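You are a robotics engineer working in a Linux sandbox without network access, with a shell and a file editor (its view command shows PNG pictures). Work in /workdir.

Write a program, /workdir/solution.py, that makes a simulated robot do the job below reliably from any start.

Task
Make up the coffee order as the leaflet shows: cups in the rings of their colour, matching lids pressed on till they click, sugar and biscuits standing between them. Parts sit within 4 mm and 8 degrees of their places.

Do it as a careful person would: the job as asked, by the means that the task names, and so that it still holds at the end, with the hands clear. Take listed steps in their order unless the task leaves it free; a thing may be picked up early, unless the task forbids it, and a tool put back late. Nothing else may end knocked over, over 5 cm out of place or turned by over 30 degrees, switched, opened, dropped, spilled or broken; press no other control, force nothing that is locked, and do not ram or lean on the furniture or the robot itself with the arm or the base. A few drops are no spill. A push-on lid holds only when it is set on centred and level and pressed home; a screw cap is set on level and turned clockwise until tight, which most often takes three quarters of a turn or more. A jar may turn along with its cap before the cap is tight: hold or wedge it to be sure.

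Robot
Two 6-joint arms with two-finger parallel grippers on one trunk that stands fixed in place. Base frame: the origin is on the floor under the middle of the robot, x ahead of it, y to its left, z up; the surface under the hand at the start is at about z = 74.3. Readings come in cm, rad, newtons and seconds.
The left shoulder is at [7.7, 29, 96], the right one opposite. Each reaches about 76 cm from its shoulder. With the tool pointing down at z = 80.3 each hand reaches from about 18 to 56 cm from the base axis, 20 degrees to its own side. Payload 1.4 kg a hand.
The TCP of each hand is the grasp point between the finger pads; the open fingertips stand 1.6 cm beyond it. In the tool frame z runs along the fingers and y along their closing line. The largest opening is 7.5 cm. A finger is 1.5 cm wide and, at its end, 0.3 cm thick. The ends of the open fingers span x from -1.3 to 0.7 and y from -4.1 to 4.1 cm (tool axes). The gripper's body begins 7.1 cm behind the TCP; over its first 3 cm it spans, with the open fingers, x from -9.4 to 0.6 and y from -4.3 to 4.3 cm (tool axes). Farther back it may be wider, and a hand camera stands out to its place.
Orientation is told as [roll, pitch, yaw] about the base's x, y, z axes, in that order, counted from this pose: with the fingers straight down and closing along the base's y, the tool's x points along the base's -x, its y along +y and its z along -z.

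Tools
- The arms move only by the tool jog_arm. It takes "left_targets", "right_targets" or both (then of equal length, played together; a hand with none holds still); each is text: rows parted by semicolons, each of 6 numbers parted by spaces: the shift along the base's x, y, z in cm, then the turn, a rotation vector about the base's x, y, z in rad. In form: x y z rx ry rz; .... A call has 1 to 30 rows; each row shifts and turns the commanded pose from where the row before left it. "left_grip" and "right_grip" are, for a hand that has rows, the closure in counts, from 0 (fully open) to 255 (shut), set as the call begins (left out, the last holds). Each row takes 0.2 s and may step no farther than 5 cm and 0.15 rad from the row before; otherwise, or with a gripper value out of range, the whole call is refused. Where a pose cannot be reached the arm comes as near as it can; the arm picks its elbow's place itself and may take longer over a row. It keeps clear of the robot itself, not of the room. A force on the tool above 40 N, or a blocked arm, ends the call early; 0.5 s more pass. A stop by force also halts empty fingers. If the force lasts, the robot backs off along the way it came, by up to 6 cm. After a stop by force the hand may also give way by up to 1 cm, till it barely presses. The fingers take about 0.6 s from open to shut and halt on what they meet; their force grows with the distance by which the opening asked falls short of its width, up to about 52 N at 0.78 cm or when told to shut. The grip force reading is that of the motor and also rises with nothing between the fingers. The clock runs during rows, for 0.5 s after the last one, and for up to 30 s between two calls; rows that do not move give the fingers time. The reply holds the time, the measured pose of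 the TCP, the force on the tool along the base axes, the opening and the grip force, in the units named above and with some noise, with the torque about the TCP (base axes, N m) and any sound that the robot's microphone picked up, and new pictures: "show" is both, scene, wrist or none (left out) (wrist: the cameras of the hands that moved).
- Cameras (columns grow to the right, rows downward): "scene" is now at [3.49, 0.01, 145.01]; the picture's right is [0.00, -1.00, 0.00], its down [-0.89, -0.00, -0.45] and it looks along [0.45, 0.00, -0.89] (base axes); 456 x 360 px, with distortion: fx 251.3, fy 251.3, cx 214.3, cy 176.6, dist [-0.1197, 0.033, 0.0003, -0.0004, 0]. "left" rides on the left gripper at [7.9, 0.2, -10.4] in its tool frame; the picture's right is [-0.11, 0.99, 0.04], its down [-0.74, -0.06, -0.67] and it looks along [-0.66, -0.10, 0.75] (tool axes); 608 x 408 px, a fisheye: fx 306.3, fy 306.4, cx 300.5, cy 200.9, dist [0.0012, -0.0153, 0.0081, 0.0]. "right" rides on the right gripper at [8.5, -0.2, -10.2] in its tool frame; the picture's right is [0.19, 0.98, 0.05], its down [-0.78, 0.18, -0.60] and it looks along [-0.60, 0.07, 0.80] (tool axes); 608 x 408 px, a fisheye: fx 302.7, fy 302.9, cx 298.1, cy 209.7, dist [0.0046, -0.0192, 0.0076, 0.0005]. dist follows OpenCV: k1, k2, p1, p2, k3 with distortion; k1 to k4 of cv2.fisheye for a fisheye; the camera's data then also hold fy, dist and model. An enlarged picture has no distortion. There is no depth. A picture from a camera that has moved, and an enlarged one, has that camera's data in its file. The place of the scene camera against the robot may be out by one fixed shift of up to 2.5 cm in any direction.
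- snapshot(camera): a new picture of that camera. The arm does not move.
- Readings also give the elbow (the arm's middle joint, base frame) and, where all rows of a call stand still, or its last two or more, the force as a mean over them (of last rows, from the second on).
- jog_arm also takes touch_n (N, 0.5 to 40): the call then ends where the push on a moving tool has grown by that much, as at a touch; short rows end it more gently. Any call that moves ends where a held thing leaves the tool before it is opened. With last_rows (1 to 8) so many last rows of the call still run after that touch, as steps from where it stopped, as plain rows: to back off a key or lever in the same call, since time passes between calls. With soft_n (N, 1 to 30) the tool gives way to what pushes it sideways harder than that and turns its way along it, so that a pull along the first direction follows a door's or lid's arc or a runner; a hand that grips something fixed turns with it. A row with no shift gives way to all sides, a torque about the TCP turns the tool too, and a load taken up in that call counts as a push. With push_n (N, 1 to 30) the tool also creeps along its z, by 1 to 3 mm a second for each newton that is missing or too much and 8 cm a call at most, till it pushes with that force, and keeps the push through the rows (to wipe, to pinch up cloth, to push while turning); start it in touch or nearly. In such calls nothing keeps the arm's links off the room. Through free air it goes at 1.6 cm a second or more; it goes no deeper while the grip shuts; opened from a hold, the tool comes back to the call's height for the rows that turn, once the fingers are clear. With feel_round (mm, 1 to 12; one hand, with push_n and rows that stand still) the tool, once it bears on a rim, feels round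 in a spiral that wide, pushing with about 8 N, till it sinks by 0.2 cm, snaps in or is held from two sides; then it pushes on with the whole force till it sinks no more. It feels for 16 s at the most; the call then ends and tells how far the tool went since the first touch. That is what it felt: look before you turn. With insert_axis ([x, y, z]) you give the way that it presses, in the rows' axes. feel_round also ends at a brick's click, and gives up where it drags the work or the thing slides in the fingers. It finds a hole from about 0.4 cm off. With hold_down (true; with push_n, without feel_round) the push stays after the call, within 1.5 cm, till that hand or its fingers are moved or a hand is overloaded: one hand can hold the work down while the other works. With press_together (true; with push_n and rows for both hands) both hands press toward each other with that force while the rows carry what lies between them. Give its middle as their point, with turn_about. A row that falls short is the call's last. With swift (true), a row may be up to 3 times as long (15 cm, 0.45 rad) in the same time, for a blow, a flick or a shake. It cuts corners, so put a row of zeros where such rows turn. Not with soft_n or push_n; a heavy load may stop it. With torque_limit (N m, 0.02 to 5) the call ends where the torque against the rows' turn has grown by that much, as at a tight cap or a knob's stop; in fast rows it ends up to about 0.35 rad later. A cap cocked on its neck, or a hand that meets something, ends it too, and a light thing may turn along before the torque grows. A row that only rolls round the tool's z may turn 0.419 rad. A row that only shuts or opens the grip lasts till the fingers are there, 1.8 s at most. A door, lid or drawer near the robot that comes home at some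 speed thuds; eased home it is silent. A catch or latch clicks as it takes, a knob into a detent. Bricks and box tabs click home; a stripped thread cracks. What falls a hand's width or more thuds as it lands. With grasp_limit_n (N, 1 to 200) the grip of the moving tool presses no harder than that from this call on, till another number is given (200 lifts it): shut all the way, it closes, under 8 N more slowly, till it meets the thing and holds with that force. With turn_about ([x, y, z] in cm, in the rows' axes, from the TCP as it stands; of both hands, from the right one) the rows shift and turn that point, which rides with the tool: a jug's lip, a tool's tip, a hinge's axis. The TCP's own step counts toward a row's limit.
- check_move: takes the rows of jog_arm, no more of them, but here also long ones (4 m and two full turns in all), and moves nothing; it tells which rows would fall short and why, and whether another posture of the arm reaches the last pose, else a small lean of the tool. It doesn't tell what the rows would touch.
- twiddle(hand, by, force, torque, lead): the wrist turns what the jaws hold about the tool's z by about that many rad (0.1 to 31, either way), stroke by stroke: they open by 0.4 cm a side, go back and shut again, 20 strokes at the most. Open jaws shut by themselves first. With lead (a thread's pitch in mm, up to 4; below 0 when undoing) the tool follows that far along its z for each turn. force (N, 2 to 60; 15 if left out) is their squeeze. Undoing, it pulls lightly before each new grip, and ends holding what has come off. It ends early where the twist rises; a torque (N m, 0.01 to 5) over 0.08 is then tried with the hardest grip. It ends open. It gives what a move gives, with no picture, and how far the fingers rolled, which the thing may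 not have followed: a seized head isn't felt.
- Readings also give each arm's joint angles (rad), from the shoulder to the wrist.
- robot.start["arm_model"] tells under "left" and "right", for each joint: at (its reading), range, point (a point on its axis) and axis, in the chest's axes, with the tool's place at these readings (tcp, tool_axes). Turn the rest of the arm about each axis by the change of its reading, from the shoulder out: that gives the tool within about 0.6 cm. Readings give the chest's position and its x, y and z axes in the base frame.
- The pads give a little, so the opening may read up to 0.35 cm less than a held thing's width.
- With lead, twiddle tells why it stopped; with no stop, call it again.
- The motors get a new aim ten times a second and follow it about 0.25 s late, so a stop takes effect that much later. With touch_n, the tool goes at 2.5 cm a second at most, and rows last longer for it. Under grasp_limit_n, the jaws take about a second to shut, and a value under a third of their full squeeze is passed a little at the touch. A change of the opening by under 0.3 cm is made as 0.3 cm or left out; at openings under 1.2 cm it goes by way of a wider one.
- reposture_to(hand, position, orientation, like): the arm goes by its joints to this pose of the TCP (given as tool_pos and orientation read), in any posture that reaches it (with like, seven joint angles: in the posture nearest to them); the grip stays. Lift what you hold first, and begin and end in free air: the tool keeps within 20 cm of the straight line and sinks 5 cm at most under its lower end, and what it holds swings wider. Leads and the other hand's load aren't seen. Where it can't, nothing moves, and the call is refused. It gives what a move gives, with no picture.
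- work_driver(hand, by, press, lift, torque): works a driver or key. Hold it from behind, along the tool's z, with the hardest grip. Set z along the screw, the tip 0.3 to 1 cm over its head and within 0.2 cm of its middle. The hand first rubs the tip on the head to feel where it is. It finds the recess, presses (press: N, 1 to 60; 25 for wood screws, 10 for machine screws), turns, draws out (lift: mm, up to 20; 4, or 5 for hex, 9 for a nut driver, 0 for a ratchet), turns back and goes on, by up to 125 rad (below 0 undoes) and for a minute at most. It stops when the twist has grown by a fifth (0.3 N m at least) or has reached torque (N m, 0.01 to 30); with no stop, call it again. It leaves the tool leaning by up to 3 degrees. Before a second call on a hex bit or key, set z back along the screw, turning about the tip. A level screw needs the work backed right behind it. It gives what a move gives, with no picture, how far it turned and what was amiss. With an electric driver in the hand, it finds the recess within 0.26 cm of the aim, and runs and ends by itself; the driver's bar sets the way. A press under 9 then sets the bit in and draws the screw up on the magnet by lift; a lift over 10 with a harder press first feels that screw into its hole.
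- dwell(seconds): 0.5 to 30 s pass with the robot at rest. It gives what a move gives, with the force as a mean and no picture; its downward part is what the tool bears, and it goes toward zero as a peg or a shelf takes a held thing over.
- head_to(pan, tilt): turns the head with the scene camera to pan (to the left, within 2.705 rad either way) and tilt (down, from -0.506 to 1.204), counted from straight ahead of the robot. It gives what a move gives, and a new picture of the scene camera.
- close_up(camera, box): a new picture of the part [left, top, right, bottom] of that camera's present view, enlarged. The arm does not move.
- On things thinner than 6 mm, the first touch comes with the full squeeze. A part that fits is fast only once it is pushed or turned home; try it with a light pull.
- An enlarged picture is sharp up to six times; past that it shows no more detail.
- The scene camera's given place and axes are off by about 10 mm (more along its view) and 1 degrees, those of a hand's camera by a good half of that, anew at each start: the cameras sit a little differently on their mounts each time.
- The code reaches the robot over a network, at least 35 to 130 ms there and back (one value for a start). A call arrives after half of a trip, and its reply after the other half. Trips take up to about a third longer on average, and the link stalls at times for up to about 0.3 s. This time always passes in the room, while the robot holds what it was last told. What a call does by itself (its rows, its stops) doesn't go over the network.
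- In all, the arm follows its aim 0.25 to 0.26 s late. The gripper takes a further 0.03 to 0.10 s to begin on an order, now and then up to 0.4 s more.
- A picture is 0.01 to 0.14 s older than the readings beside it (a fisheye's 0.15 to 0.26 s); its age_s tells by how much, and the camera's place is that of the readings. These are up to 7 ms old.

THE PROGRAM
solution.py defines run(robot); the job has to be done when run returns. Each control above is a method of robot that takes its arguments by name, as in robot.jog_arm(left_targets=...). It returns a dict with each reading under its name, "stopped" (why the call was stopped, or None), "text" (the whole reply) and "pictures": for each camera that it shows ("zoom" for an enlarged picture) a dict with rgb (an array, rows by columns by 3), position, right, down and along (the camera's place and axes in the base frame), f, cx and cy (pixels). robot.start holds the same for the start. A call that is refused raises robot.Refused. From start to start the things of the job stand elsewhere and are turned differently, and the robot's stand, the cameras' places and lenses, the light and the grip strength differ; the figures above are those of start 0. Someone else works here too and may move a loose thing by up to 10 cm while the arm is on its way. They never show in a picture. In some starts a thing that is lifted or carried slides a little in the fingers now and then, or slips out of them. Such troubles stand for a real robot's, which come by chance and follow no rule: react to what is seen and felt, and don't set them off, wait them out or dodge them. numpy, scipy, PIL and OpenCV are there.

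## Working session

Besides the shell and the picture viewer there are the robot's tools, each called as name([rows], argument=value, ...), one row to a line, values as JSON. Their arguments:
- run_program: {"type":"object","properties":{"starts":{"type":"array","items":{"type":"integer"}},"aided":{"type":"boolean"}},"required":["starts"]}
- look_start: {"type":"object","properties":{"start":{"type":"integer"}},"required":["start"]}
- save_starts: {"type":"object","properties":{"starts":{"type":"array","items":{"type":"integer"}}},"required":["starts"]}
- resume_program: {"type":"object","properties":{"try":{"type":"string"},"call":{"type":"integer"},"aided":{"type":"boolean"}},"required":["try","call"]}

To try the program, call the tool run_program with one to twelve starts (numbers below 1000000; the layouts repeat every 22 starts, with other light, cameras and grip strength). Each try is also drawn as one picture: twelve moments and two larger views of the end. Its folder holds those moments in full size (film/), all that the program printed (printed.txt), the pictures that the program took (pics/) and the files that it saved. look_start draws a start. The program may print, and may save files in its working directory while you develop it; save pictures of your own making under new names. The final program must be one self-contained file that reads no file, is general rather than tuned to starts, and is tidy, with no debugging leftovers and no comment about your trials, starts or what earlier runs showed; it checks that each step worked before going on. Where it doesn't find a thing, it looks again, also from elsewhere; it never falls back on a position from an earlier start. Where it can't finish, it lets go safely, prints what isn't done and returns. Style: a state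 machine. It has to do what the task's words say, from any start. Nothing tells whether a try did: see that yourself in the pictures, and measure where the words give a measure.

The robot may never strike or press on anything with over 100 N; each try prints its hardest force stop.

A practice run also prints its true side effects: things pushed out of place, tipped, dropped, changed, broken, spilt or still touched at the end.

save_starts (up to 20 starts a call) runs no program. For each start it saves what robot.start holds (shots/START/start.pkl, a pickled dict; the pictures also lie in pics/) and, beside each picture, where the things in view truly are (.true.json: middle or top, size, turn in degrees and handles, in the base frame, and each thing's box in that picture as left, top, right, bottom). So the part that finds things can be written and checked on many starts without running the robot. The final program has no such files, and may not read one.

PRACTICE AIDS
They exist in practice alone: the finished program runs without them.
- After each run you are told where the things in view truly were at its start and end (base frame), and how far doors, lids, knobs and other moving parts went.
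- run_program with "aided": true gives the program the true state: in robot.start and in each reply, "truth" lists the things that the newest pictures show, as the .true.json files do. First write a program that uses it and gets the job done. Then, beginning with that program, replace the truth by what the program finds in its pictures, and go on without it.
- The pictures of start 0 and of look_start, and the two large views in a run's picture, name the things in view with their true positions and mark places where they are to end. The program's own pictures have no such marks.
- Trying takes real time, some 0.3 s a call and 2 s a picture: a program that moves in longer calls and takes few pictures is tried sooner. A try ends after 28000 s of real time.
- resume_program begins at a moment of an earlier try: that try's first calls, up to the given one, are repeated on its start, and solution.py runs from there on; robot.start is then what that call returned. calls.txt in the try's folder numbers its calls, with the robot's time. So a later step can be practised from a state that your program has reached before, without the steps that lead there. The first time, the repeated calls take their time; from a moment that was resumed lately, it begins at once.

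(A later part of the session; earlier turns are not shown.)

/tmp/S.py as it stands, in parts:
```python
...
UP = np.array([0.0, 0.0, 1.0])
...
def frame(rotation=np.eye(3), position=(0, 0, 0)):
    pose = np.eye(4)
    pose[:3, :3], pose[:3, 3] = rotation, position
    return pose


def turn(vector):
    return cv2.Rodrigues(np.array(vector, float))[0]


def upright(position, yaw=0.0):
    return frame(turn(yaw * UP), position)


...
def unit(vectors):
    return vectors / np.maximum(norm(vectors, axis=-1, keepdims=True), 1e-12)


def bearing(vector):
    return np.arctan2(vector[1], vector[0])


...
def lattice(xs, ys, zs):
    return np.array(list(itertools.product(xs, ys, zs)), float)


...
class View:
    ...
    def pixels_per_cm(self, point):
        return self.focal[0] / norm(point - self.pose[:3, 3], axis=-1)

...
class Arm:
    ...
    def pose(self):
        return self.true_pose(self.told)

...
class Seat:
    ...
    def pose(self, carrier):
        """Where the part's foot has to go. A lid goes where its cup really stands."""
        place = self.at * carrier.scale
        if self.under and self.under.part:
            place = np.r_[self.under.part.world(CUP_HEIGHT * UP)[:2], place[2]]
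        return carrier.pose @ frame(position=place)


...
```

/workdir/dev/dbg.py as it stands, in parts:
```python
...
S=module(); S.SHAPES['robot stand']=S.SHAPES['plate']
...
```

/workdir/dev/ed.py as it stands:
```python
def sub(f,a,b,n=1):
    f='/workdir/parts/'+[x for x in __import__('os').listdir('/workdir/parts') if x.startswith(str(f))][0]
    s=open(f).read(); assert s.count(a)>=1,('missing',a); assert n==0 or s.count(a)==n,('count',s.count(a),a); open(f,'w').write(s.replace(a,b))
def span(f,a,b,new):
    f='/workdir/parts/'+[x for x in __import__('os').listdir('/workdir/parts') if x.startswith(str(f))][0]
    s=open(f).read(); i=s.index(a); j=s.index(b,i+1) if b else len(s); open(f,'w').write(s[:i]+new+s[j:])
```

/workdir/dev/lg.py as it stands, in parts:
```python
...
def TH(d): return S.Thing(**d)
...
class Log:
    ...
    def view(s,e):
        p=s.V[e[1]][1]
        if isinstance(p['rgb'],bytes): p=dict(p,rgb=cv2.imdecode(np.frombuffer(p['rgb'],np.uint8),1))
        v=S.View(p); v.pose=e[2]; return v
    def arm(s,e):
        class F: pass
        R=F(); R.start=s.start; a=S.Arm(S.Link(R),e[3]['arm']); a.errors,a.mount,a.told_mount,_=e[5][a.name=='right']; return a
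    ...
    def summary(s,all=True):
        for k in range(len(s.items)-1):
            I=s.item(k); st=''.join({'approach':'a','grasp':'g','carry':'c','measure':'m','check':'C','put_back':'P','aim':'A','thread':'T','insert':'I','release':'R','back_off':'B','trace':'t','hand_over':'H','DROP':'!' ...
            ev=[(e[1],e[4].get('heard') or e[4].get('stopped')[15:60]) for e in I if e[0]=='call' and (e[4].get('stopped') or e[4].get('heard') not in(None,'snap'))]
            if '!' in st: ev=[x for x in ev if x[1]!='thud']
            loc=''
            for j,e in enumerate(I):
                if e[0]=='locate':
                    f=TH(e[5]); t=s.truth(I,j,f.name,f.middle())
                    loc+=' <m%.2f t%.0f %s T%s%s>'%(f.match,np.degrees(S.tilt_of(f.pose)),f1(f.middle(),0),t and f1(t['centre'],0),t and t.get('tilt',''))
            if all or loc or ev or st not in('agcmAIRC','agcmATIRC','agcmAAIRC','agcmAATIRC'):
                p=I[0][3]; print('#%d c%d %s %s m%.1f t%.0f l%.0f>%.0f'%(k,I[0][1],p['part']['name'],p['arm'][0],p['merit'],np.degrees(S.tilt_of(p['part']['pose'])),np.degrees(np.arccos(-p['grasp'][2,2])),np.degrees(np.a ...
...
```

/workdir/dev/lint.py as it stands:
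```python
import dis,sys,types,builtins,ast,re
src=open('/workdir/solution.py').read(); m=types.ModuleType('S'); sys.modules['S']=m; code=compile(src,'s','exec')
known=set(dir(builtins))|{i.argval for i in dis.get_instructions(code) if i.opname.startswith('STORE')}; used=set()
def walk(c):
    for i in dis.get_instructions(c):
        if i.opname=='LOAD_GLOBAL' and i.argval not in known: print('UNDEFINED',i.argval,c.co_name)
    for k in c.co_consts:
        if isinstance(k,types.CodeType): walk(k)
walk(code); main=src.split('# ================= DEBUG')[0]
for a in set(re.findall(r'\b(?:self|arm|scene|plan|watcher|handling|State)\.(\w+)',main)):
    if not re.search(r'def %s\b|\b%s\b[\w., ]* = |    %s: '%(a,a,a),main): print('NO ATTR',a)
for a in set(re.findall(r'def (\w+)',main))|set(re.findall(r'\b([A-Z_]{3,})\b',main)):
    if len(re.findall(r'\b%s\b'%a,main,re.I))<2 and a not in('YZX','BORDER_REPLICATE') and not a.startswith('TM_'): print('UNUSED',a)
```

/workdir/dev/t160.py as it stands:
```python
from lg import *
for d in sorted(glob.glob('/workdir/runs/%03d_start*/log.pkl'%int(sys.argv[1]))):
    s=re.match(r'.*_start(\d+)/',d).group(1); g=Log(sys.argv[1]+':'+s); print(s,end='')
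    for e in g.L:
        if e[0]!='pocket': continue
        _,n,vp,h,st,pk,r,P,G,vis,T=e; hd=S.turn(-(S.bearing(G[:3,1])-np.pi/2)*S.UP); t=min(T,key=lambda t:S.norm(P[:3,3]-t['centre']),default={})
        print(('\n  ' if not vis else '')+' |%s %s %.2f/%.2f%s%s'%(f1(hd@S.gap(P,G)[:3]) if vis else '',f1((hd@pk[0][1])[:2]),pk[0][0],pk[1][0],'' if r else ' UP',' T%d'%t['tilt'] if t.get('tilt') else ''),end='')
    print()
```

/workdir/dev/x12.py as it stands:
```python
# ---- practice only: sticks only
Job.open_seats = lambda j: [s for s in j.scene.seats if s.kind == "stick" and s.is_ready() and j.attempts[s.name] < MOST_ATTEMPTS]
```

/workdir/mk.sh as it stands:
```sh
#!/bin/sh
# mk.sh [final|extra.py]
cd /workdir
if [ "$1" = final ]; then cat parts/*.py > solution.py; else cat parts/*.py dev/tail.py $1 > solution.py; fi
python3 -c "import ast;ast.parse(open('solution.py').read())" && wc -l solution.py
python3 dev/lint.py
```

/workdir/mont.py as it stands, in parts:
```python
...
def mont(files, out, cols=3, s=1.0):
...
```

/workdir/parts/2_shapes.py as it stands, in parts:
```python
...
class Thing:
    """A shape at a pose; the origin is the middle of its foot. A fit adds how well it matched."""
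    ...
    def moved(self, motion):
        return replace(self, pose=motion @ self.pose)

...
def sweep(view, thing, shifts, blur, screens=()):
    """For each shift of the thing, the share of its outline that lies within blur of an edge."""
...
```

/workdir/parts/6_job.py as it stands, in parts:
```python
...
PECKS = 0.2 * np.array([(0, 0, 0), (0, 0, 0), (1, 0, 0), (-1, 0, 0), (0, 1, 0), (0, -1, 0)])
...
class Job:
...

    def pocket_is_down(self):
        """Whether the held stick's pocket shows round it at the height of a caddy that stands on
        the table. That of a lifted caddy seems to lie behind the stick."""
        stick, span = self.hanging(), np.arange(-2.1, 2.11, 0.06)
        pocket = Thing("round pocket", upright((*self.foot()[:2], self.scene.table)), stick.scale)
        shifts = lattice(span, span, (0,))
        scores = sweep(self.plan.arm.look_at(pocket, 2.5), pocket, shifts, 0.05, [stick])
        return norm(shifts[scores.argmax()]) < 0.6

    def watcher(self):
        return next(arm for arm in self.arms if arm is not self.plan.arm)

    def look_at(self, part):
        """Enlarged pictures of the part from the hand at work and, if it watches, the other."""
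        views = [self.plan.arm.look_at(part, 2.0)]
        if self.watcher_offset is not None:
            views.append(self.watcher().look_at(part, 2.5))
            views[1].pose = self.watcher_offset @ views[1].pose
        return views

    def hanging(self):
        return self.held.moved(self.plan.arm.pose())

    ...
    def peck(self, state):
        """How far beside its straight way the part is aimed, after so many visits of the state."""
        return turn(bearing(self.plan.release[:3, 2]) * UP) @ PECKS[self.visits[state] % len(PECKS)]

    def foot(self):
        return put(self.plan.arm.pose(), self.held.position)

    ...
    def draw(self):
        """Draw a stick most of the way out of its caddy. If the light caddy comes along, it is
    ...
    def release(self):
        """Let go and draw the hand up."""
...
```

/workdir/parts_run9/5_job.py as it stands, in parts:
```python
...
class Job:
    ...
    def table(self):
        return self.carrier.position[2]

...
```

```bash
cd /workdir/dev && export OMP_NUM_THREADS=1 && python3 t160.py 46; cat sm.py; python3 sm.py 46
```

```text
13
   | [-0.2 -0.0] 0.93/0.40 |[-0.2 0.0 1.3] [-0.1 -0.1] 0.74/0.36
   | [-0.1 0.4] 0.66/0.38 |[-0.3 0.1 1.4] [2.0 0.0] 0.58/0.46 UP T9 |[0.3 -0.0 1.4] [0.1 -0.3] 0.78/0.43
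26
   | [-0.2 -0.0] 0.78/0.44 |[-0.0 0.3 1.4] [1.2 0.4] 0.66/0.47 UP T9 |[0.0 0.4 1.2] [1.1 0.2] 0.66/0.46 UP T8 |[-0.3 -0.4 1.0] [0.4 0.2] 0.78/0.47
   | [-0.1 0.1] 1.00/0.39 |[-0.0 0.1 1.1] [0.0 0.0] 1.00/0.42
321
   | [-0.2 0.0] 0.99/0.54 |[-0.1 0.1 1.2] [0.0 0.0] 0.99/0.52
   | [-0.1 0.0] 0.78/0.57 |[0.0 0.1 1.1] [0.9 0.2] 0.72/0.52 UP T6 |[0.1 0.5 1.5] [-0.0 -0.4] 0.96/0.51
35
   | [-0.1 -0.1] 0.99/0.50 |[-0.1 -0.3 1.3] [0.1 0.2] 0.78/0.44
   | [-0.1 0.0] 0.72/0.46 |[-0.1 0.0 1.2] [1.1 -0.1] 0.57/0.39 UP T7 |[0.3 0.4 1.4] [-0.2 -0.6] 0.86/0.40 UP |[-0.1 -0.4 1.4] [0.1 -0.2] 0.59/0.38
4
   | [-0.2 -0.1] 0.73/0.47 |[-0.0 -0.1 1.4] [0.8 0.2] 0.59/0.52 UP T9 |[0.2 0.7 1.5] [-0.2 -0.5] 0.84/0.53
   | [-0.2 -0.0] 0.96/0.44 |[0.1 0.0 1.6] [-0.4 0.2] 1.00/0.36
453
   | [-0.1 0.1] 0.95/0.40 |[0.2 -0.1 1.7] [-0.2 0.1] 1.00/0.38
   | [-0.1 0.0] 0.67/0.46 |[-0.0 0.2 1.4] [1.6 0.1] 0.54/0.48 UP T8 |[-0.0 0.2 1.3] [0.2 -0.5] 0.61/0.43
541
   | [-0.1 0.1] 0.97/0.45 |[0.2 -0.1 1.7] [-0.2 0.1] 1.00/0.41
   | [-0.1 0.1] 0.67/0.38 |[0.1 -0.0 1.6] [1.8 0.2] 0.54/0.29 UP T11 |[0.4 0.2 1.6] [-0.5 -0.4] 0.95/0.39 UP |[-0.2 -0.4 1.5] [0.1 -0.1] 0.65/0.36
552
   | [-0.1 0.1] 0.91/0.52 |[0.2 -0.1 1.6] [-0.4 0.1] 1.00/0.45
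   | [-0.4 0.1] 0.73/0.54 |[-0.0 0.0 1.4] [-0.1 0.0] 0.98/0.63
554
   | [-0.2 -0.1] 0.80/0.51 |[0.1 -0.0 1.6] [1.1 0.4] 0.59/0.57 UP T10 |[0.1 0.2 1.2] [1.0 0.2] 0.67/0.61 UP T7 |[-0.2 -0.4 1.4] [0.3 0.3] 0.93/0.59
   | [-0.2 0.1] 0.97/0.43 |[0.0 -0.0 1.3] [-0.2 -0.1] 1.00/0.51
555
   | [-0.2 -0.1] 0.84/0.43 |[0.0 -0.1 1.5] [-0.2 -0.3] 0.97/0.54
   | [-0.3 0.0] 0.90/0.58 |[0.1 -0.1 1.4] [-0.2 0.1] 0.97/0.42
from lg import *
for d in sorted(glob.glob('/workdir/runs/%03d_start*'%int(sys.argv[1]))):
    r=d.split('/')[-1].replace('_start',':')
    if len(sys.argv)>2 and r.split(':')[1] not in sys.argv[2:]: continue
    print('==',r); Log(r).summary(False)
== 046:13
#0 c42 sugar stick l m2.0 t0 l20>20 ag(draw)(hoist)cmATIRC  
#1 c132 sugar stick r m1.6 t0 l30>30 ag(draw)(draw)(hoist)cmATIRC  
== 046:26
#0 c46 sugar stick r m2.0 t0 l20>20 ag(draw)(draw)(draw)(hoist)cmATmATIRC  
#1 c183 sugar stick l m2.0 t0 l20>20 ag(draw)(hoist)cmATIRC  
== 046:321
#0 c43 sugar stick l m2.0 t0 l20>20 ag(draw)(hoist)cmATIRC  
#1 c132 sugar stick r m1.6 t0 l30>30 ag(draw)(draw)(hoist)cmATmATmATmATIRC  
== 046:35
#0 c42 sugar stick l m2.0 t0 l20>20 ag(draw)(hoist)cmATIRC  
#1 c131 sugar stick r m1.6 t0 l30>30 ag(draw)(draw)(draw)(hoist)cmATmATIRC  
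== 046:4
#0 c45 sugar stick r m2.0 t0 l20>20 ag(draw)(draw)(hoist)cmATIRC  
#1 c140 sugar stick l m2.0 t0 l20>20 ag(draw)(hoist)cmATIRC  
== 046:453
#0 c42 sugar stick l m2.0 t0 l20>20 ag(draw)(hoist)cmATIRC  
#1 c132 sugar stick r m1.6 t0 l30>30 ag(draw)(draw)(hoist)cmATmATmATmATIRC  
== 046:541
#0 c41 sugar stick l m2.0 t0 l20>20 ag(draw)(hoist)cmATIRC  
#1 c133 sugar stick r m1.6 t0 l30>30 ag(draw)(draw)(draw)(hoist)cmATIRC  
== 046:552
#0 c41 sugar stick l m2.0 t0 l20>20 ag(draw)(hoist)cmATIRC  
#1 c130 sugar stick r m1.4 t0 l34>34 ag(draw)(hoist)cmATmATmATIRC  
== 046:554
#0 c44 sugar stick r m2.0 t0 l20>20 ag(draw)(draw)(draw)(hoist)cmATIRC  
#1 c145 sugar stick l m2.0 t0 l20>20 ag(draw)(hoist)cmATIRC  
== 046:555
#0 c42 sugar stick r m1.6 t0 l30>30 ag(draw)(hoist)cmATIRC  
#1 c132 sugar stick l m1.6 t0 l30>30 ag(draw)(hoist)cmATmATmATmATIRC  
```

```bash
cd /workdir/dev && export OMP_NUM_THREADS=1 && cat > t161.py <<'E'
from lg import *
span=np.arange(-2.1,2.11,.06); shifts=S.lattice(span,span,(0,)); ims=[]; R=[]
for d in sorted(glob.glob('/workdir/runs/%03d_start*/log.pkl'%int(sys.argv[1]))):
    s=re.match(r'.*_start(\d+)/',d).group(1); g=Log(sys.argv[1]+':'+s)
    for e in g.L:
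        if e[0]!='pocket': continue
        _,n,vp,h,st,pk,r,P,G,vis,T=e; t=min(T,key=lambda t:S.norm(P[:3,3]-t['centre']),default={}); v=g.view(e); h,st=TH(h),TH(st)
        sc=S.sweep(v,h,shifts,.05,[st]); near=S.unit((vp[:3,3]-h.position)*(1,1,0)); ins=S.norm(shifts-.25*near,axis=1)<.85
        R.append((t.get('tilt',0)>2,sc[ins].max()-sc[~ins].max(),s,vis,sc[ins].max(),sc[~ins].max(),draw(v,[h.moved(S.frame(position=shifts[ins][sc[ins].argmax()])),h.moved(S.frame(position=shifts[~ins][sc[~ins].argmax()]))],crop=1.6,size=240,txt=s+' T%d'%t.get('tilt',0))))
A=sorted([r for r in R if r[0]],key=lambda r:-r[1]); B=sorted([r for r in R if not r[0]],key=lambda r:r[1])
for r in A+B[:6]: print(r[0],r[2],r[3],'in %.2f out %.2f'%r[4:6])
mont([r[6] for r in A[:7]+B[:3]],'/workdir/v/a.png',5)
E
python3 t161.py 46
```

```text
True 554 1 in 0.57 out 0.59
True 4 1 in 0.52 out 0.58
True 554 2 in 0.60 out 0.66
True 321 1 in 0.54 out 0.71
True 35 1 in 0.39 out 0.57
True 453 1 in 0.35 out 0.54
True 26 2 in 0.41 out 0.66
True 26 1 in 0.40 out 0.65
True 541 1 in 0.13 out 0.54
True 13 1 in 0.11 out 0.58
False 453 2 in 0.61 out 0.42
False 552 0 in 0.73 out 0.52
False 453 0 in 0.67 out 0.46
False 35 3 in 0.59 out 0.35
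False 4 0 in 0.73 out 0.47
False 35 0 in 0.72 out 0.45
```

View /workdir/v/a.png

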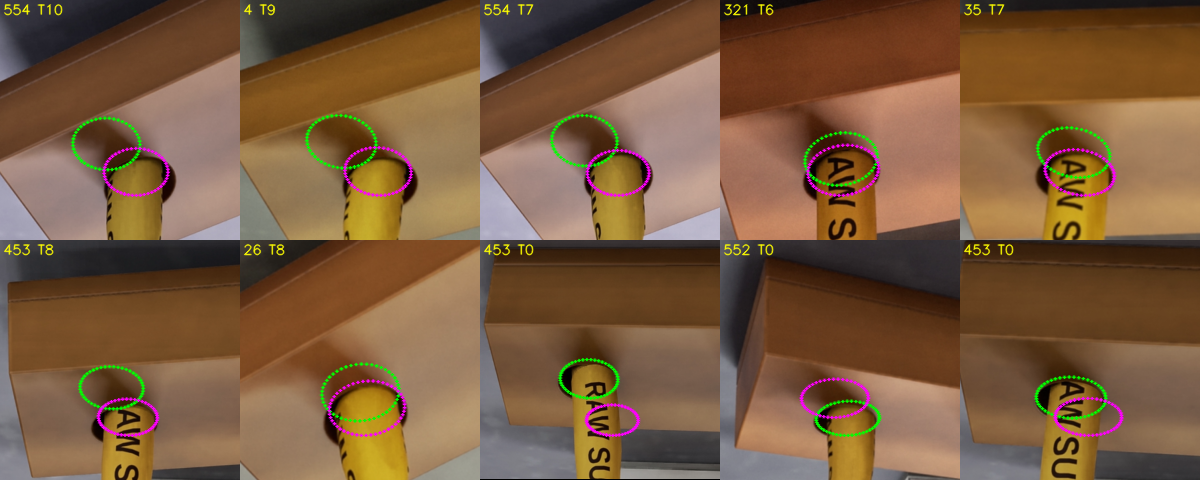

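```bash
cd /workdir/dev && export OMP_NUM_THREADS=1 && cat > t162.py <<'E'
from lg import *
C=[]
for run in sys.argv[1:]:
  for d in sorted(glob.glob('/workdir/runs/%03d_start*/log.pkl'%int(run))):
    s=re.match(r'.*_start(\d+)/',d).group(1); g=Log(run+':'+s)
    for e in g.L:
        if e[0]!='pocket': continue
        _,n,vp,h,st,pk,r,P,G,vis,T=e; t=min(T,key=lambda t:S.norm(P[:3,3]-t['centre']),default={}); C.append((t.get('tilt',0)>2,g.view(e),TH(h),TH(st)))
print('px/cm',np.quantile([c[1].pixels_per_cm(c[2].position) for c in C],[0,.5,1]))
for blur,sp,hp in [(.05,.06,0),(.03,.04,0),(.015,.03,0),(.05,.06,3),(.03,.04,4),(.03,.06,0),(0.015,.05,0)]:
    span=np.arange(-2.1,2.11,sp); shifts=S.lattice(span,span,(0,)); A=[];B=[]
    for up,v,h,st in C:
        sc=S.sweep(v,h,shifts,blur,[st]); near=S.unit((v.pose[:3,3]-h.position)*(1,1,0)); ins=S.norm(shifts-.25*near,axis=1)<.85
        if hp: sc=sc-cv2.GaussianBlur(sc.reshape(len(span),-1),(0,0),hp).ravel()
        (A if up else B).append((sc[ins].max()/sc[~ins].max(),sc[ins].max()))
    A=np.array(A);B=np.array(B); print(blur,sp,hp,'ratio up',np.sort(A[:,0])[-4:],'down',np.sort(B[:,0])[:4],'| in: up',np.sort(A[:,1])[-3:],'down',np.sort(B[:,1])[:3])
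E
python3 t162.py 46
```

```text
px/cm [47.92 53.87 60.84]
0.05 0.06 0 ratio up [0.76 0.9  0.9  0.95] down [1.39 1.46 1.46 1.55] | in: up [0.54 0.57 0.6 ] down [0.59 0.61 0.65]
0.03 0.04 0 ratio up [0.61 0.83 0.87 0.91] down [1.39 1.54 1.54 1.55] | in: up [0.42 0.46 0.49] down [0.49 0.51 0.53]
0.015 0.03 0 ratio up [0.45 0.65 0.67 0.72] down [1.19 1.46 1.59 1.62] | in: up [0.27 0.29 0.3 ] down [0.37 0.52 0.52]
0.05 0.06 3 ratio up [0.39 0.45 0.51 0.56] down [1.19 1.27 1.32 1.38] | in: up [0.2  0.21 0.27] down [0.46 0.47 0.47]
0.03 0.04 4 ratio up [0.37 0.5  0.5  0.6 ] down [1.25 1.32 1.42 1.43] | in: up [0.18 0.19 0.23] down [0.4  0.42 0.42]
0.03 0.06 0 ratio up [0.61 0.84 0.87 0.91] down [1.43 1.46 1.53 1.56] | in: up [0.42 0.46 0.49] down [0.5  0.52 0.53]
0.015 0.05 0 ratio up [0.46 0.65 0.66 0.7 ] down [1.41 1.47 1.48 1.48] | in: up [0.27 0.28 0.3 ] down [0.38 0.47 0.48]
```

```bash
cd /workdir/dev && export OMP_NUM_THREADS=1 && cat > e201.py <<'E'
from ed import *
span(6,'    def pocket_is_down(self):','    def watcher(self):','''    def pocket_is_down(self):
        """Whether the held stick's pocket shows round it at the height of a caddy that stands on
        the table. That of a lifted caddy seems to lie behind the stick."""
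        stick, span = self.hanging(), np.arange(-2.1, 2.11, 0.05)
        pocket = Thing("round pocket", upright((*self.foot()[:2], self.scene.table)), stick.scale)
        view, shifts = self.plan.arm.look_at(pocket, 2.5), lattice(span, span, (0,))
        seen_at = shifts[sweep(view, pocket, shifts, 0.015, [stick]).argmax()]
        behind = unit((pocket.position - view.pose[:3, 3]) * (1, 1, 0))
        return norm(seen_at) < 1.1 and seen_at @ behind < 0.6

''')
sub(6,'''        return turn(bearing(self.plan.release[:3, 2]) * UP) @ PECKS[self.visits[state] % len(PECKS)]
''','''        heading = bearing(self.plan.arm.pose()[:3, 1]) - np.pi / 2
        return turn(heading * UP) @ PECKS[self.visits[state] % len(PECKS)]
''')
E
python3 e201.py; sed -i "s/'grasp':'g',/'grasp':'g','draw':'d','hoist':'',/; s/'agcmATIRC'/'agdcmATIRC'/; s/'agcmAATIRC'/'agdcmAATIRC'/" lg.py; cd .. && ./mk.sh dev/x12.py
```

```text
2380 solution.py
NO ATTR mean
UNUSED ZYZ
UNUSED MORPH_CLOSE
UNUSED MORPH_OPEN
UNUSED INTER_LINEAR
```

run_program(starts=[554,26,440,441,445,446,447,448,449,450,451,452], aided=true)

```text
start 554: the program ran to its end; ended at 341 s after 317 calls; force stops 0; side effects: none; picture: runs/047_start554/film.png
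truly, at the start (base frame, cm): cup carrier middle [33.3, 2.5, 75.9], turned -115.0 degrees; black piccolo cup middle [31.3, 21.9, 77.5], turned -101.0 degrees; black piccolo cup middle [39.0, 22.6, 77.5], turned -105.0 degrees; white piccolo cup middle [24.7, -18.9, 77.5], turned 180.0 degrees; white piccolo cup middle [49.6, -16.5, 77.5], turned -111.0 degrees; wrapped biscuit middle [52.6, 22.5, 78.6], turned 108.0 degrees; sugar stick middle [50.6, 28.1, 78.7]; wrapped biscuit middle [52.8, -26.4, 78.6], turned 111.0 degrees; sugar stick middle [54.8, -31.9, 78.7]; black piccolo lid middle [31.3, 34.6, 75.2], turned -51.0 degrees; black piccolo lid middle [42.8, 34.0, 75.2], turned -155.0 degrees; white piccolo lid middle [23.8, -35.2, 75.2], turned 24.0 degrees; white piccolo lid middle [38.3, -27.7, 75.2], turned -6.0 degrees; sugar caddy middle [51.7, 25.1, 75.7], turned -70.0 degrees; sugar caddy middle [53.8, -29.0, 75.7], turned -69.0 degrees; leaflet middle [66.1, -1.1, 86.8], turned -88.0 degrees
truly, at the end (base frame, cm): cup carrier middle [33.3, 2.5, 75.9], turned -115.0 degrees; black piccolo cup middle [31.3, 21.9, 77.5], turned -101.0 degrees; black piccolo cup middle [39.0, 22.6, 77.5], turned -105.0 degrees; white piccolo cup middle [24.7, -18.9, 77.5], turned 180.0 degrees; white piccolo cup middle [49.6, -16.5, 77.5], turned -111.0 degrees; wrapped biscuit middle [52.6, 22.5, 78.6], turned 108.0 degrees; sugar stick middle [35.3, 1.5, 78.5]; wrapped biscuit middle [52.9, -26.3, 78.6], turned 113.0 degrees; sugar stick middle [31.4, 3.5, 78.5]; black piccolo lid middle [31.3, 34.6, 75.2], turned -51.0 degrees; black piccolo lid middle [42.8, 34.0, 75.2], turned -155.0 degrees; white piccolo lid middle [23.8, -35.2, 75.2], turned 24.0 degrees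; white piccolo lid middle [38.3, -27.7, 75.2], turned -6.0 degrees
Not done: white cup, black cup, white cup, black cup, white lid, black lid, white lid, black lid, biscuit, biscuit
calls 317 views 181 real 936 cpu 42

start 26: the program ran to its end; ended at 292 s after 231 calls; force stops 0; side effects: none; picture: runs/047_start26/film.png
truly, at the start (base frame, cm): cup carrier middle [33.3, 2.5, 75.9], turned -115.0 degrees; black piccolo cup middle [31.3, 21.9, 77.5], turned -101.0 degrees; black piccolo cup middle [39.0, 22.6, 77.5], turned -105.0 degrees; white piccolo cup middle [24.7, -18.9, 77.5], turned 180.0 degrees; white piccolo cup middle [49.6, -16.5, 77.5], turned -111.0 degrees; wrapped biscuit middle [52.6, 22.5, 78.6], turned 108.0 degrees; sugar stick middle [50.6, 28.1, 78.7]; wrapped biscuit middle [52.8, -26.4, 78.6], turned 111.0 degrees; sugar stick middle [54.8, -31.9, 78.7]; black piccolo lid middle [31.3, 34.6, 75.2], turned -51.0 degrees; black piccolo lid middle [42.8, 34.0, 75.2], turned -155.0 degrees; white piccolo lid middle [23.8, -35.2, 75.2], turned 24.0 degrees; white piccolo lid middle [38.3, -27.7, 75.2], turned -6.0 degrees; sugar caddy middle [53.8, -29.0, 75.7], turned -69.0 degrees; leaflet middle [66.1, -1.1, 86.8], turned -88.0 degrees
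truly, at the end (base frame, cm): cup carrier middle [33.3, 2.5, 75.9], turned -115.0 degrees; black piccolo cup middle [31.3, 21.9, 77.5], turned -101.0 degrees; black piccolo cup middle [39.0, 22.6, 77.5], turned -105.0 degrees; white piccolo cup middle [24.7, -18.9, 77.5], turned 180.0 degrees; white piccolo cup middle [49.6, -16.5, 77.5], turned -111.0 degrees; wrapped biscuit middle [52.6, 22.5, 78.6], turned 108.0 degrees; sugar stick middle [35.3, 1.6, 78.5]; wrapped biscuit middle [53.0, -26.6, 78.6], turned 113.0 degrees; sugar stick middle [31.5, 3.4, 78.5]; black piccolo lid middle [31.3, 34.6, 75.2], turned -51.0 degrees; black piccolo lid middle [42.8, 34.0, 75.2], turned -155.0 degrees; white piccolo lid middle [23.8, -35.2, 75.2], turned 24.0 degrees; white piccolo lid middle [38.3, -27.7, 75.2], turned -6.0 degrees
Not done: white cup, black cup, white cup, black cup, white lid, black lid, white lid, black lid, biscuit, biscuit
calls 231 views 127 real 750 cpu 39

start 440: the program ran to its end; ended at 331 s after 307 calls; force stops 0; side effects: none; picture: runs/047_start440/film.png
truly, at the start (base frame, cm): cup carrier middle [36.4, -2.5, 75.8], turned -16.0 degrees; black piccolo cup middle [26.2, 21.5, 77.4], turned -111.0 degrees; black piccolo cup middle [38.2, 18.6, 77.4], turned -131.0 degrees; white piccolo cup middle [30.1, -21.4, 77.4], turned -76.0 degrees; white piccolo cup middle [40.7, -23.2, 77.4], turned -111.0 degrees; wrapped biscuit middle [55.5, 23.0, 78.6], turned 103.0 degrees; sugar stick middle [54.1, 29.0, 78.7]; wrapped biscuit middle [54.0, -27.8, 78.6], turned 73.0 degrees; sugar stick middle [53.1, -33.9, 78.7]; black piccolo lid middle [34.5, 34.2, 75.1], turned -78.0 degrees; black piccolo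 lid middle [45.3, 30.6, 75.1], turned -50.0 degrees; white piccolo lid middle [25.1, -34.5, 75.1], turned -20.0 degrees; white piccolo lid middle [36.5, -37.2, 75.1], turned 7.0 degrees; sugar caddy middle [54.8, 25.8, 75.6], turned -77.0 degrees; sugar caddy middle [53.6, -30.7, 75.6], turned -99.0 degrees; leaflet middle [67.3, -2.8, 87.7], turned -99.0 degrees
truly, at the end (base frame, cm): cup carrier middle [36.4, -2.5, 75.8], turned -16.0 degrees; black piccolo cup middle [26.2, 21.5, 77.4], turned -111.0 degrees; black piccolo cup middle [38.2, 18.6, 77.4], turned -131.0 degrees; white piccolo cup middle [30.1, -21.4, 77.4], turned -76.0 degrees; white piccolo cup middle [40.7, -23.2, 77.4], turned -111.0 degrees; wrapped biscuit middle [55.5, 23.0, 78.6], turned 103.0 degrees; sugar stick middle [35.9, -4.7, 78.5]; wrapped biscuit middle [54.0, -27.8, 78.6], turned 73.0 degrees; sugar stick middle [37.0, -0.4, 78.5]; black piccolo lid middle [34.5, 34.2, 75.1], turned -78.0 degrees; black piccolo lid middle [45.3, 30.6, 75.1], turned -50.0 degrees; white piccolo lid middle [25.1, -34.5, 75.1], turned -20.0 degrees; white piccolo lid middle [36.5, -37.2, 75.1], turned 7.0 degrees; sugar caddy middle [53.6, -30.7, 75.6], turned -99.0 degrees
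Not done: white cup, black cup, white cup, black cup, white lid, black lid, white lid, black lid, biscuit, biscuit
calls 307 views 180 real 901 cpu 43

start 441: the program ran to its end; ended at 284 s after 257 calls; force stops 0; side effects: none; picture: runs/047_start441/film.png
truly, at the start (base frame, cm): cup carrier middle [46.8, 9.0, 74.6], turned -96.0 degrees; black piccolo cup middle [32.0, 23.4, 76.1], turned -79.0 degrees; black piccolo cup middle [46.7, 28.8, 76.1], turned -94.0 degrees; white piccolo cup middle [32.3, -15.5, 76.1], turned -87.0 degrees; white piccolo cup middle [39.5, -18.3, 76.1], turned -111.0 degrees; wrapped biscuit middle [60.5, 31.5, 77.1], turned 132.0 degrees; sugar stick middle [56.6, 35.7, 77.2]; wrapped biscuit middle [61.7, -10.7, 77.1], turned 96.0 degrees; sugar stick middle [62.3, -16.3, 77.2]; black piccolo lid middle [32.7, 36.3, 73.9], turned -48.0 degrees; black piccolo lid middle [46.5, 38.5, 73.9], turned -71.0 degrees; white piccolo lid middle [40.4, -27.8, 73.9], turned -25.0 degrees; white piccolo lid middle [50.1, -28.4, 73.9], turned 67.0 degrees; sugar caddy middle [62.0, -13.3, 74.4], turned -84.0 degrees; sugar caddy middle [58.7, 33.4, 74.4], turned -48.0 degrees
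truly, at the end (base frame, cm): cup carrier middle [46.8, 9.0, 74.6], turned -96.0 degrees; black piccolo cup middle [32.0, 23.4, 76.1], turned -79.0 degrees; black piccolo cup middle [46.7, 28.8, 76.1], turned -94.0 degrees; white piccolo cup middle [32.3, -15.5, 76.1], turned -87.0 degrees; white piccolo cup middle [39.5, -18.3, 76.1], turned -111.0 degrees; wrapped biscuit middle [60.5, 31.5, 77.1], turned 132.0 degrees; sugar stick middle [48.8, 8.8, 77.1]; wrapped biscuit middle [61.7, -10.7, 77.1], turned 96.0 degrees; sugar stick middle [44.9, 9.2, 77.1]; black piccolo lid middle [32.7, 36.3, 73.9], turned -48.0 degrees; black piccolo lid middle [46.5, 38.5, 73.9], turned -71.0 degrees; white piccolo lid middle [40.4, -27.8, 73.9], turned -25.0 degrees; white piccolo lid middle [50.1, -28.4, 73.9], turned 67.0 degrees
Not done: white cup, black cup, white cup, black cup, white lid, black lid, white lid, black lid, biscuit, biscuit
calls 257 views 150 real 759 cpu 42

start 445: the program ran to its end; ended at 284 s after 221 calls; force stops 0; side effects: none; picture: runs/047_start445/film.png
truly, at the start (base frame, cm): cup carrier middle [46.0, 8.2, 75.1], turned 92.0 degrees; black piccolo cup middle [28.5, 25.2, 76.6], turned -66.0 degrees; black piccolo cup middle [36.9, 26.6, 76.6], turned -77.0 degrees; white piccolo cup middle [40.6, -18.8, 76.6], turned -69.0 degrees; white piccolo cup middle [50.0, -12.4, 76.6], turned -80.0 degrees; wrapped biscuit middle [61.6, 31.4, 77.7], turned 80.0 degrees; sugar stick middle [62.6, 37.1, 77.8]; wrapped biscuit middle [59.8, -23.6, 77.7], turned 107.0 degrees; sugar stick middle [61.4, -29.1, 77.8]; black piccolo lid middle [31.6, 39.0, 74.4], turned -94.0 degrees; black piccolo lid middle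 [48.5, 27.6, 74.4], turned -22.0 degrees; white piccolo lid middle [35.7, -28.1, 74.4], turned 22.0 degrees; white piccolo lid middle [51.4, -27.0, 74.4], turned 50.0 degrees; sugar caddy middle [62.1, 34.1, 74.9], turned -100.0 degrees; sugar caddy middle [60.5, -26.2, 74.9], turned -73.0 degrees; leaflet middle [75.4, 7.0, 86.2], turned -92.0 degrees
truly, at the end (base frame, cm): cup carrier middle [46.0, 8.2, 75.1], turned 92.0 degrees; black piccolo cup middle [28.5, 25.2, 76.6], turned -66.0 degrees; black piccolo cup middle [36.9, 26.6, 76.6], turned -77.0 degrees; white piccolo cup middle [40.6, -18.8, 76.6], turned -69.0 degrees; white piccolo cup middle [50.0, -12.4, 76.6], turned -80.0 degrees; wrapped biscuit middle [61.6, 31.4, 77.7], turned 80.0 degrees; sugar stick middle [47.9, 8.3, 77.6]; wrapped biscuit middle [59.8, -23.6, 77.7], turned 107.0 degrees; sugar stick middle [43.9, 8.2, 77.6]; black piccolo lid middle [31.6, 39.0, 74.4], turned -94.0 degrees; black piccolo lid middle [48.5, 27.6, 74.4], turned -22.0 degrees; white piccolo lid middle [35.7, -28.1, 74.4], turned 22.0 degrees; white piccolo lid middle [51.4, -27.0, 74.4], turned 50.0 degrees
Not done: white cup, black cup, white cup, black cup, white lid, black lid, white lid, black lid, biscuit, biscuit
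calls 221 views 125 real 703 cpu 40

start 446: the program ran to its end; ended at 316 s after 300 calls; force stops 0; side effects: none; picture: runs/047_start446/film.png
truly, at the start (base frame, cm): cup carrier middle [49.8, -3.7, 74.7], turned -97.0 degrees; black piccolo cup middle [42.2, 21.2, 76.2], turned -87.0 degrees; black piccolo cup middle [52.1, 15.0, 76.2], turned -85.0 degrees; white piccolo cup middle [29.6, -19.4, 76.2], turned -100.0 degrees; white piccolo cup middle [46.8, -23.7, 76.2], turned 148.0 degrees; wrapped biscuit middle [62.6, 19.8, 77.3], turned 110.0 degrees; sugar stick middle [61.1, 25.3, 77.4]; wrapped biscuit middle [55.3, -30.6, 77.3], turned 98.0 degrees; sugar stick middle [56.1, -36.2, 77.4]; black piccolo lid middle [34.2, 27.5, 74.1], turned -53.0 degrees; black piccolo lid middle [53.1, 26.7, 74.1], turned -155.0 degrees; white piccolo lid middle [32.8, -30.2, 74.1], turned -38.0 degrees; white piccolo lid middle [45.0, -37.1, 74.1], turned 50.0 degrees; sugar caddy middle [55.7, -33.3, 74.5], turned -82.0 degrees
truly, at the end (base frame, cm): cup carrier middle [49.8, -3.7, 74.7], turned -97.0 degrees; black piccolo cup middle [42.2, 21.2, 76.2], turned -87.0 degrees; black piccolo cup middle [52.1, 15.0, 76.2], turned -85.0 degrees; white piccolo cup middle [29.6, -19.4, 76.2], turned -100.0 degrees; white piccolo cup middle [46.8, -23.7, 76.2], turned 148.0 degrees; wrapped biscuit middle [62.6, 19.8, 77.3], turned 110.0 degrees; sugar stick middle [51.8, -3.9, 77.2]; wrapped biscuit middle [55.3, -30.6, 77.3], turned 98.0 degrees; sugar stick middle [47.9, -3.5, 77.2]; black piccolo lid middle [34.2, 27.5, 74.1], turned -53.0 degrees; black piccolo lid middle [53.1, 26.7, 74.1], turned -155.0 degrees; white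 piccolo lid middle [32.8, -30.2, 74.1], turned -38.0 degrees; white piccolo lid middle [45.0, -37.1, 74.1], turned 50.0 degrees
Not done: white cup, black cup, white cup, black cup, white lid, black lid, white lid, black lid, biscuit, biscuit
calls 300 views 178 real 867 cpu 45

start 447: the program ran to its end; ended at 298 s after 268 calls; force stops 0; side effects: none; picture: runs/047_start447/film.png
truly, at the start (base frame, cm): cup carrier middle [33.3, 4.8, 75.2], turned -177.0 degrees; black piccolo cup middle [21.8, 23.5, 76.8], turned -96.0 degrees; black piccolo cup middle [36.4, 20.4, 76.8], turned -83.0 degrees; white piccolo cup middle [29.4, -17.5, 76.8], turned -80.0 degrees; white piccolo cup middle [37.9, -16.8, 76.8], turned -120.0 degrees; wrapped biscuit middle [52.6, 25.4, 77.9], turned 76.0 degrees; sugar stick middle [54.1, 31.2, 78.0]; wrapped biscuit middle [47.4, -26.0, 77.9], turned 75.0 degrees; sugar stick middle [45.9, -31.8, 78.0]; black piccolo lid middle [31.6, 36.1, 74.5], turned -142.0 degrees; black piccolo lid middle [44.2, 33.3, 74.5], turned -65.0 degrees; white piccolo lid middle [25.9, -31.3, 74.5], turned -13.0 degrees; white piccolo lid middle [34.9, -34.8, 74.5], turned 41.0 degrees; sugar caddy middle [53.3, 28.1, 75.0], turned -104.0 degrees; sugar caddy middle [46.7, -28.7, 75.0], turned -105.0 degrees; leaflet middle [66.2, 0.4, 87.9], turned -100.0 degrees
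truly, at the end (base frame, cm): cup carrier middle [33.3, 4.8, 75.2], turned -177.0 degrees; black piccolo cup middle [21.8, 23.5, 76.8], turned -96.0 degrees; black piccolo cup middle [36.4, 20.4, 76.8], turned -83.0 degrees; white piccolo cup middle [29.4, -17.5, 76.8], turned -80.0 degrees; white piccolo cup middle [37.9, -16.8, 76.8], turned -120.0 degrees; wrapped biscuit middle [52.6, 25.4, 77.9], turned 76.0 degrees; sugar stick middle [33.3, 6.9, 77.8]; wrapped biscuit middle [47.4, -26.0, 77.9], turned 75.0 degrees; sugar stick middle [33.4, 2.7, 77.8]; black piccolo lid middle [31.6, 36.1, 74.5], turned -142.0 degrees; black piccolo lid middle [44.2, 33.3, 74.5], turned -65.0 degrees; white piccolo lid middle [25.9, -31.3, 74.5], turned -13.0 degrees; white piccolo lid middle [34.9, -34.8, 74.5], turned 41.0 degrees; sugar caddy middle [46.7, -28.7, 75.0], turned -105.0 degrees
Not done: white cup, black cup, white cup, black cup, white lid, black lid, white lid, black lid, biscuit, biscuit
calls 268 views 151 real 798 cpu 38

start 448: the program ran to its end; ended at 297 s after 264 calls; force stops 0; side effects: none; picture: runs/047_start448/film.png
truly, at the start (base frame, cm): cup carrier middle [39.1, 3.1, 74.7], turned -96.0 degrees; black piccolo cup middle [30.8, 25.0, 76.4], turned 127.0 degrees; black piccolo cup middle [44.4, 24.6, 76.4], turned -85.0 degrees; white piccolo cup middle [32.4, -16.3, 76.4], turned -65.0 degrees; white piccolo cup middle [41.7, -16.9, 76.4], turned -10.0 degrees; wrapped biscuit middle [56.0, 30.5, 77.6], turned -94.0 degrees; sugar stick middle [55.8, 36.9, 77.7]; wrapped biscuit middle [53.6, -19.0, 77.6], turned 88.0 degrees; sugar stick middle [54.1, -25.4, 77.7]; black piccolo lid middle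 [31.1, 38.7, 73.9], turned -22.0 degrees; black piccolo lid middle [45.4, 35.1, 73.9], turned -58.0 degrees; white piccolo lid middle [27.4, -29.8, 73.9], turned 31.0 degrees; white piccolo lid middle [44.1, -33.7, 73.9], turned 52.0 degrees; sugar caddy middle [55.9, 33.5, 74.4], turned -88.0 degrees; sugar caddy middle [53.8, -22.0, 74.4], turned -86.0 degrees; leaflet middle [68.4, 3.0, 86.9], turned -90.0 degrees
truly, at the end (base frame, cm): cup carrier middle [39.1, 3.1, 74.7], turned -96.0 degrees; black piccolo cup middle [30.8, 25.0, 76.4], turned 127.0 degrees; black piccolo cup middle [44.4, 24.6, 76.4], turned -85.0 degrees; white piccolo cup middle [32.4, -16.3, 76.4], turned -65.0 degrees; white piccolo cup middle [41.7, -16.9, 76.4], turned -10.0 degrees; wrapped biscuit middle [56.0, 30.5, 77.6], turned -94.0 degrees; sugar stick middle [41.4, 2.8, 77.5]; wrapped biscuit middle [53.6, -19.0, 77.6], turned 88.0 degrees; sugar stick middle [36.9, 3.3, 77.5]; black piccolo lid middle [31.1, 38.7, 73.9], turned -22.0 degrees; black piccolo lid middle [45.4, 35.1, 73.9], turned -58.0 degrees; white piccolo lid middle [27.4, -29.8, 73.9], turned 31.0 degrees; white piccolo lid middle [44.1, -33.7, 73.9], turned 52.0 degrees
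Not done: white cup, black cup, white cup, black cup, white lid, black lid, white lid, black lid, biscuit, biscuit
calls 264 views 151 real 803 cpu 40

start 449: the program ran to its end; ended at 341 s after 304 calls; force stops 0; side effects: none; picture: runs/047_start449/film.png
truly, at the start (base frame, cm): cup carrier middle [37.1, 0.4, 74.9], turned 176.0 degrees; black piccolo cup middle [31.0, 26.3, 76.5], turned -24.0 degrees; black piccolo cup middle [43.2, 24.8, 76.5], turned -90.0 degrees; white piccolo cup middle [27.3, -18.0, 76.5], turned -87.0 degrees; white piccolo cup middle [44.4, -17.3, 76.5], turned -14.0 degrees; wrapped biscuit middle [53.6, 20.3, 77.6], turned -87.0 degrees; sugar stick middle [54.2, 26.2, 77.7]; wrapped biscuit middle [52.9, -20.9, 77.6], turned 117.0 degrees; sugar stick middle [55.6, -26.2, 77.7]; black piccolo lid middle [31.4, 34.6, 74.2], turned -48.0 degrees; black piccolo lid middle [52.0, 38.5, 74.2], turned -4.0 degrees; white piccolo lid middle [26.6, -26.9, 74.2], turned -9.0 degrees; white piccolo lid middle [36.1, -28.1, 74.2], turned 113.0 degrees; sugar caddy middle [53.9, 23.1, 74.7], turned -96.0 degrees; sugar caddy middle [54.2, -23.4, 74.7], turned -63.0 degrees; leaflet middle [70.2, 5.8, 85.9], turned -93.0 degrees
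truly, at the end (base frame, cm): cup carrier middle [37.1, 0.4, 74.9], turned 176.0 degrees; black piccolo cup middle [31.0, 26.3, 76.5], turned -24.0 degrees; black piccolo cup middle [43.2, 24.8, 76.5], turned -90.0 degrees; white piccolo cup middle [27.3, -18.0, 76.5], turned -87.0 degrees; white piccolo cup middle [44.4, -17.3, 76.5], turned -14.0 degrees; wrapped biscuit middle [53.6, 20.3, 77.6], turned -87.0 degrees; sugar stick middle [37.3, 2.4, 77.5]; wrapped biscuit middle [52.9, -20.9, 77.6], turned 117.0 degrees; sugar stick middle [36.9, -1.7, 77.5]; black piccolo lid middle [31.4, 34.6, 74.2], turned -48.0 degrees; black piccolo lid middle [52.0, 38.5, 74.2], turned -4.0 degrees; white piccolo lid middle [26.6, -26.9, 74.2], turned -9.0 degrees; white piccolo lid middle [36.1, -28.1, 74.2], turned 113.0 degrees
Not done: white cup, black cup, white cup, black cup, white lid, black lid, white lid, black lid, biscuit, biscuit
calls 304 views 179 real 915 cpu 44

start 450: the program ran to its end; ended at 324 s after 301 calls; force stops 0; side effects: none; picture: runs/047_start450/film.png
truly, at the start (base frame, cm): cup carrier middle [31.6, -0.2, 75.8], turned 84.0 degrees; black piccolo cup middle [29.9, 20.0, 77.4], turned -87.0 degrees; black piccolo cup middle [42.5, 20.1, 77.4], turned -86.0 degrees; white piccolo cup middle [26.1, -19.9, 77.4], turned -119.0 degrees; white piccolo cup middle [35.7, -24.5, 77.4], turned -97.0 degrees; wrapped biscuit middle [50.3, 24.1, 78.4], turned 72.0 degrees; sugar stick middle [52.1, 29.5, 78.5]; wrapped biscuit middle [51.1, -28.5, 78.4], turned 72.0 degrees; sugar stick middle [49.2, -33.9, 78.5]; black piccolo lid middle [30.1, 31.2, 75.2], turned 25.0 degrees; black piccolo lid middle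 [43.0, 35.5, 75.2], turned -24.0 degrees; white piccolo lid middle [24.2, -31.6, 75.2], turned -26.0 degrees; white piccolo lid middle [35.5, -35.9, 75.2], turned 29.0 degrees; sugar caddy middle [51.2, 26.6, 75.6], turned -108.0 degrees; sugar caddy middle [50.3, -31.0, 75.6], turned -108.0 degrees; leaflet middle [66.1, 0.1, 88.1], turned -102.0 degrees
truly, at the end (base frame, cm): cup carrier middle [31.6, -0.2, 75.8], turned 84.0 degrees; black piccolo cup middle [29.9, 20.0, 77.4], turned -87.0 degrees; black piccolo cup middle [42.5, 20.1, 77.4], turned -86.0 degrees; white piccolo cup middle [26.1, -19.9, 77.4], turned -119.0 degrees; white piccolo cup middle [35.7, -24.5, 77.4], turned -97.0 degrees; wrapped biscuit middle [50.3, 24.1, 78.4], turned 72.0 degrees; sugar stick middle [33.6, -0.4, 78.3]; wrapped biscuit middle [51.0, -28.4, 78.4], turned 70.0 degrees; sugar stick middle [29.7, 0.1, 78.3]; black piccolo lid middle [30.1, 31.2, 75.2], turned 25.0 degrees; black piccolo lid middle [43.0, 35.5, 75.2], turned -24.0 degrees; white piccolo lid middle [24.2, -31.6, 75.2], turned -26.0 degrees; white piccolo lid middle [35.5, -35.9, 75.2], turned 29.0 degrees; sugar caddy middle [50.1, -31.0, 75.6], turned -110.0 degrees
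Not done: white cup, black cup, white cup, black cup, white lid, black lid, white lid, black lid, biscuit, biscuit
calls 301 views 174 real 886 cpu 43

start 451: the program ran to its end; ended at 289 s after 223 calls; force stops 0; side effects: none; picture: runs/047_start451/film.png
truly, at the start (base frame, cm): cup carrier middle [38.0, 0.5, 76.4], turned 161.0 degrees; black piccolo cup middle [31.2, 22.8, 78.0], turned -65.0 degrees; black piccolo cup middle [47.1, 20.7, 78.0], turned -79.0 degrees; white piccolo cup middle [33.6, -18.9, 78.0], turned -85.0 degrees; white piccolo cup middle [43.5, -21.1, 78.0], turned -89.0 degrees; wrapped biscuit middle [57.3, 24.0, 79.1], turned 76.0 degrees; sugar stick middle [58.7, 29.8, 79.2]; wrapped biscuit middle [57.6, -24.1, 79.1], turned 88.0 degrees; sugar stick middle [57.4, -30.1, 79.2]; black piccolo lid middle [37.4, 33.9, 75.7], turned -115.0 degrees; black piccolo lid middle [47.7, 33.9, 75.7], turned -47.0 degrees; white piccolo lid middle [37.3, -33.3, 75.7], turned 22.0 degrees; white piccolo lid middle [49.0, -31.2, 75.7], turned 59.0 degrees; sugar caddy middle [57.5, -26.9, 76.2], turned -92.0 degrees
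truly, at the end (base frame, cm): cup carrier middle [38.0, 0.5, 76.4], turned 161.0 degrees; black piccolo cup middle [31.2, 22.8, 78.0], turned -65.0 degrees; black piccolo cup middle [47.1, 20.7, 78.0], turned -79.0 degrees; white piccolo cup middle [33.6, -18.9, 78.0], turned -85.0 degrees; white piccolo cup middle [43.5, -21.1, 78.0], turned -89.0 degrees; wrapped biscuit middle [57.3, 24.0, 79.1], turned 76.0 degrees; sugar stick middle [37.3, -1.5, 79.0]; wrapped biscuit middle [57.6, -24.1, 79.1], turned 88.0 degrees; sugar stick middle [38.7, 2.5, 79.0]; black piccolo lid middle [37.4, 33.9, 75.7], turned -115.0 degrees; black piccolo lid middle [47.7, 33.9, 75.7], turned -47.0 degrees; white piccolo lid middle [37.3, -33.3, 75.7], turned 22.0 degrees; white piccolo lid middle [49.0, -31.2, 75.7], turned 59.0 degrees
Not done: white cup, black cup, white cup, black cup, white lid, black lid, white lid, black lid, biscuit, biscuit
calls 223 views 124 real 739 cpu 38

start 452: the program ran to its end; ended at 296 s after 255 calls; force stops 0; side effects: none; picture: runs/047_start452/film.png
truly, at the start (base frame, cm): cup carrier middle [40.5, 2.5, 76.0], turned 57.0 degrees; black piccolo cup middle [30.6, 23.6, 77.5], turned -98.0 degrees; black piccolo cup middle [45.7, 20.4, 77.5], turned -109.0 degrees; white piccolo cup middle [36.3, -20.7, 77.5], turned -114.0 degrees; white piccolo cup middle [46.9, -24.1, 77.5], turned -80.0 degrees; wrapped biscuit middle [61.5, 25.6, 78.6], turned 83.0 degrees; sugar stick middle [62.2, 31.5, 78.8]; wrapped biscuit middle [58.0, -25.8, 78.6], turned 83.0 degrees; sugar stick middle [57.2, -31.7, 78.8]; black piccolo lid middle [35.7, 35.4, 75.3], turned -106.0 degrees; black piccolo lid middle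 [51.7, 31.6, 75.3], turned -46.0 degrees; white piccolo lid middle [29.1, -33.9, 75.3], turned 36.0 degrees; white piccolo lid middle [47.9, -36.8, 75.3], turned 47.0 degrees; sugar caddy middle [57.6, -28.5, 75.8], turned -97.0 degrees
truly, at the end (base frame, cm): cup carrier middle [40.5, 2.5, 76.0], turned 57.0 degrees; black piccolo cup middle [30.6, 23.6, 77.5], turned -98.0 degrees; black piccolo cup middle [45.7, 20.4, 77.5], turned -109.0 degrees; white piccolo cup middle [36.3, -20.7, 77.5], turned -114.0 degrees; white piccolo cup middle [46.9, -24.1, 77.5], turned -80.0 degrees; wrapped biscuit middle [61.5, 25.6, 78.6], turned 83.0 degrees; sugar stick middle [42.4, 1.3, 78.5]; wrapped biscuit middle [58.0, -25.8, 78.6], turned 83.0 degrees; sugar stick middle [38.8, 3.7, 78.6]; black piccolo lid middle [35.7, 35.4, 75.3], turned -106.0 degrees; black piccolo lid middle [51.7, 31.6, 75.3], turned -46.0 degrees; white piccolo lid middle [29.1, -33.9, 75.3], turned 36.0 degrees; white piccolo lid middle [47.9, -36.8, 75.3], turned 47.0 degrees
Not done: white cup, black cup, white cup, black cup, white lid, black lid, white lid, black lid, biscuit, biscuit
calls 255 views 148 real 804 cpu 42
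```

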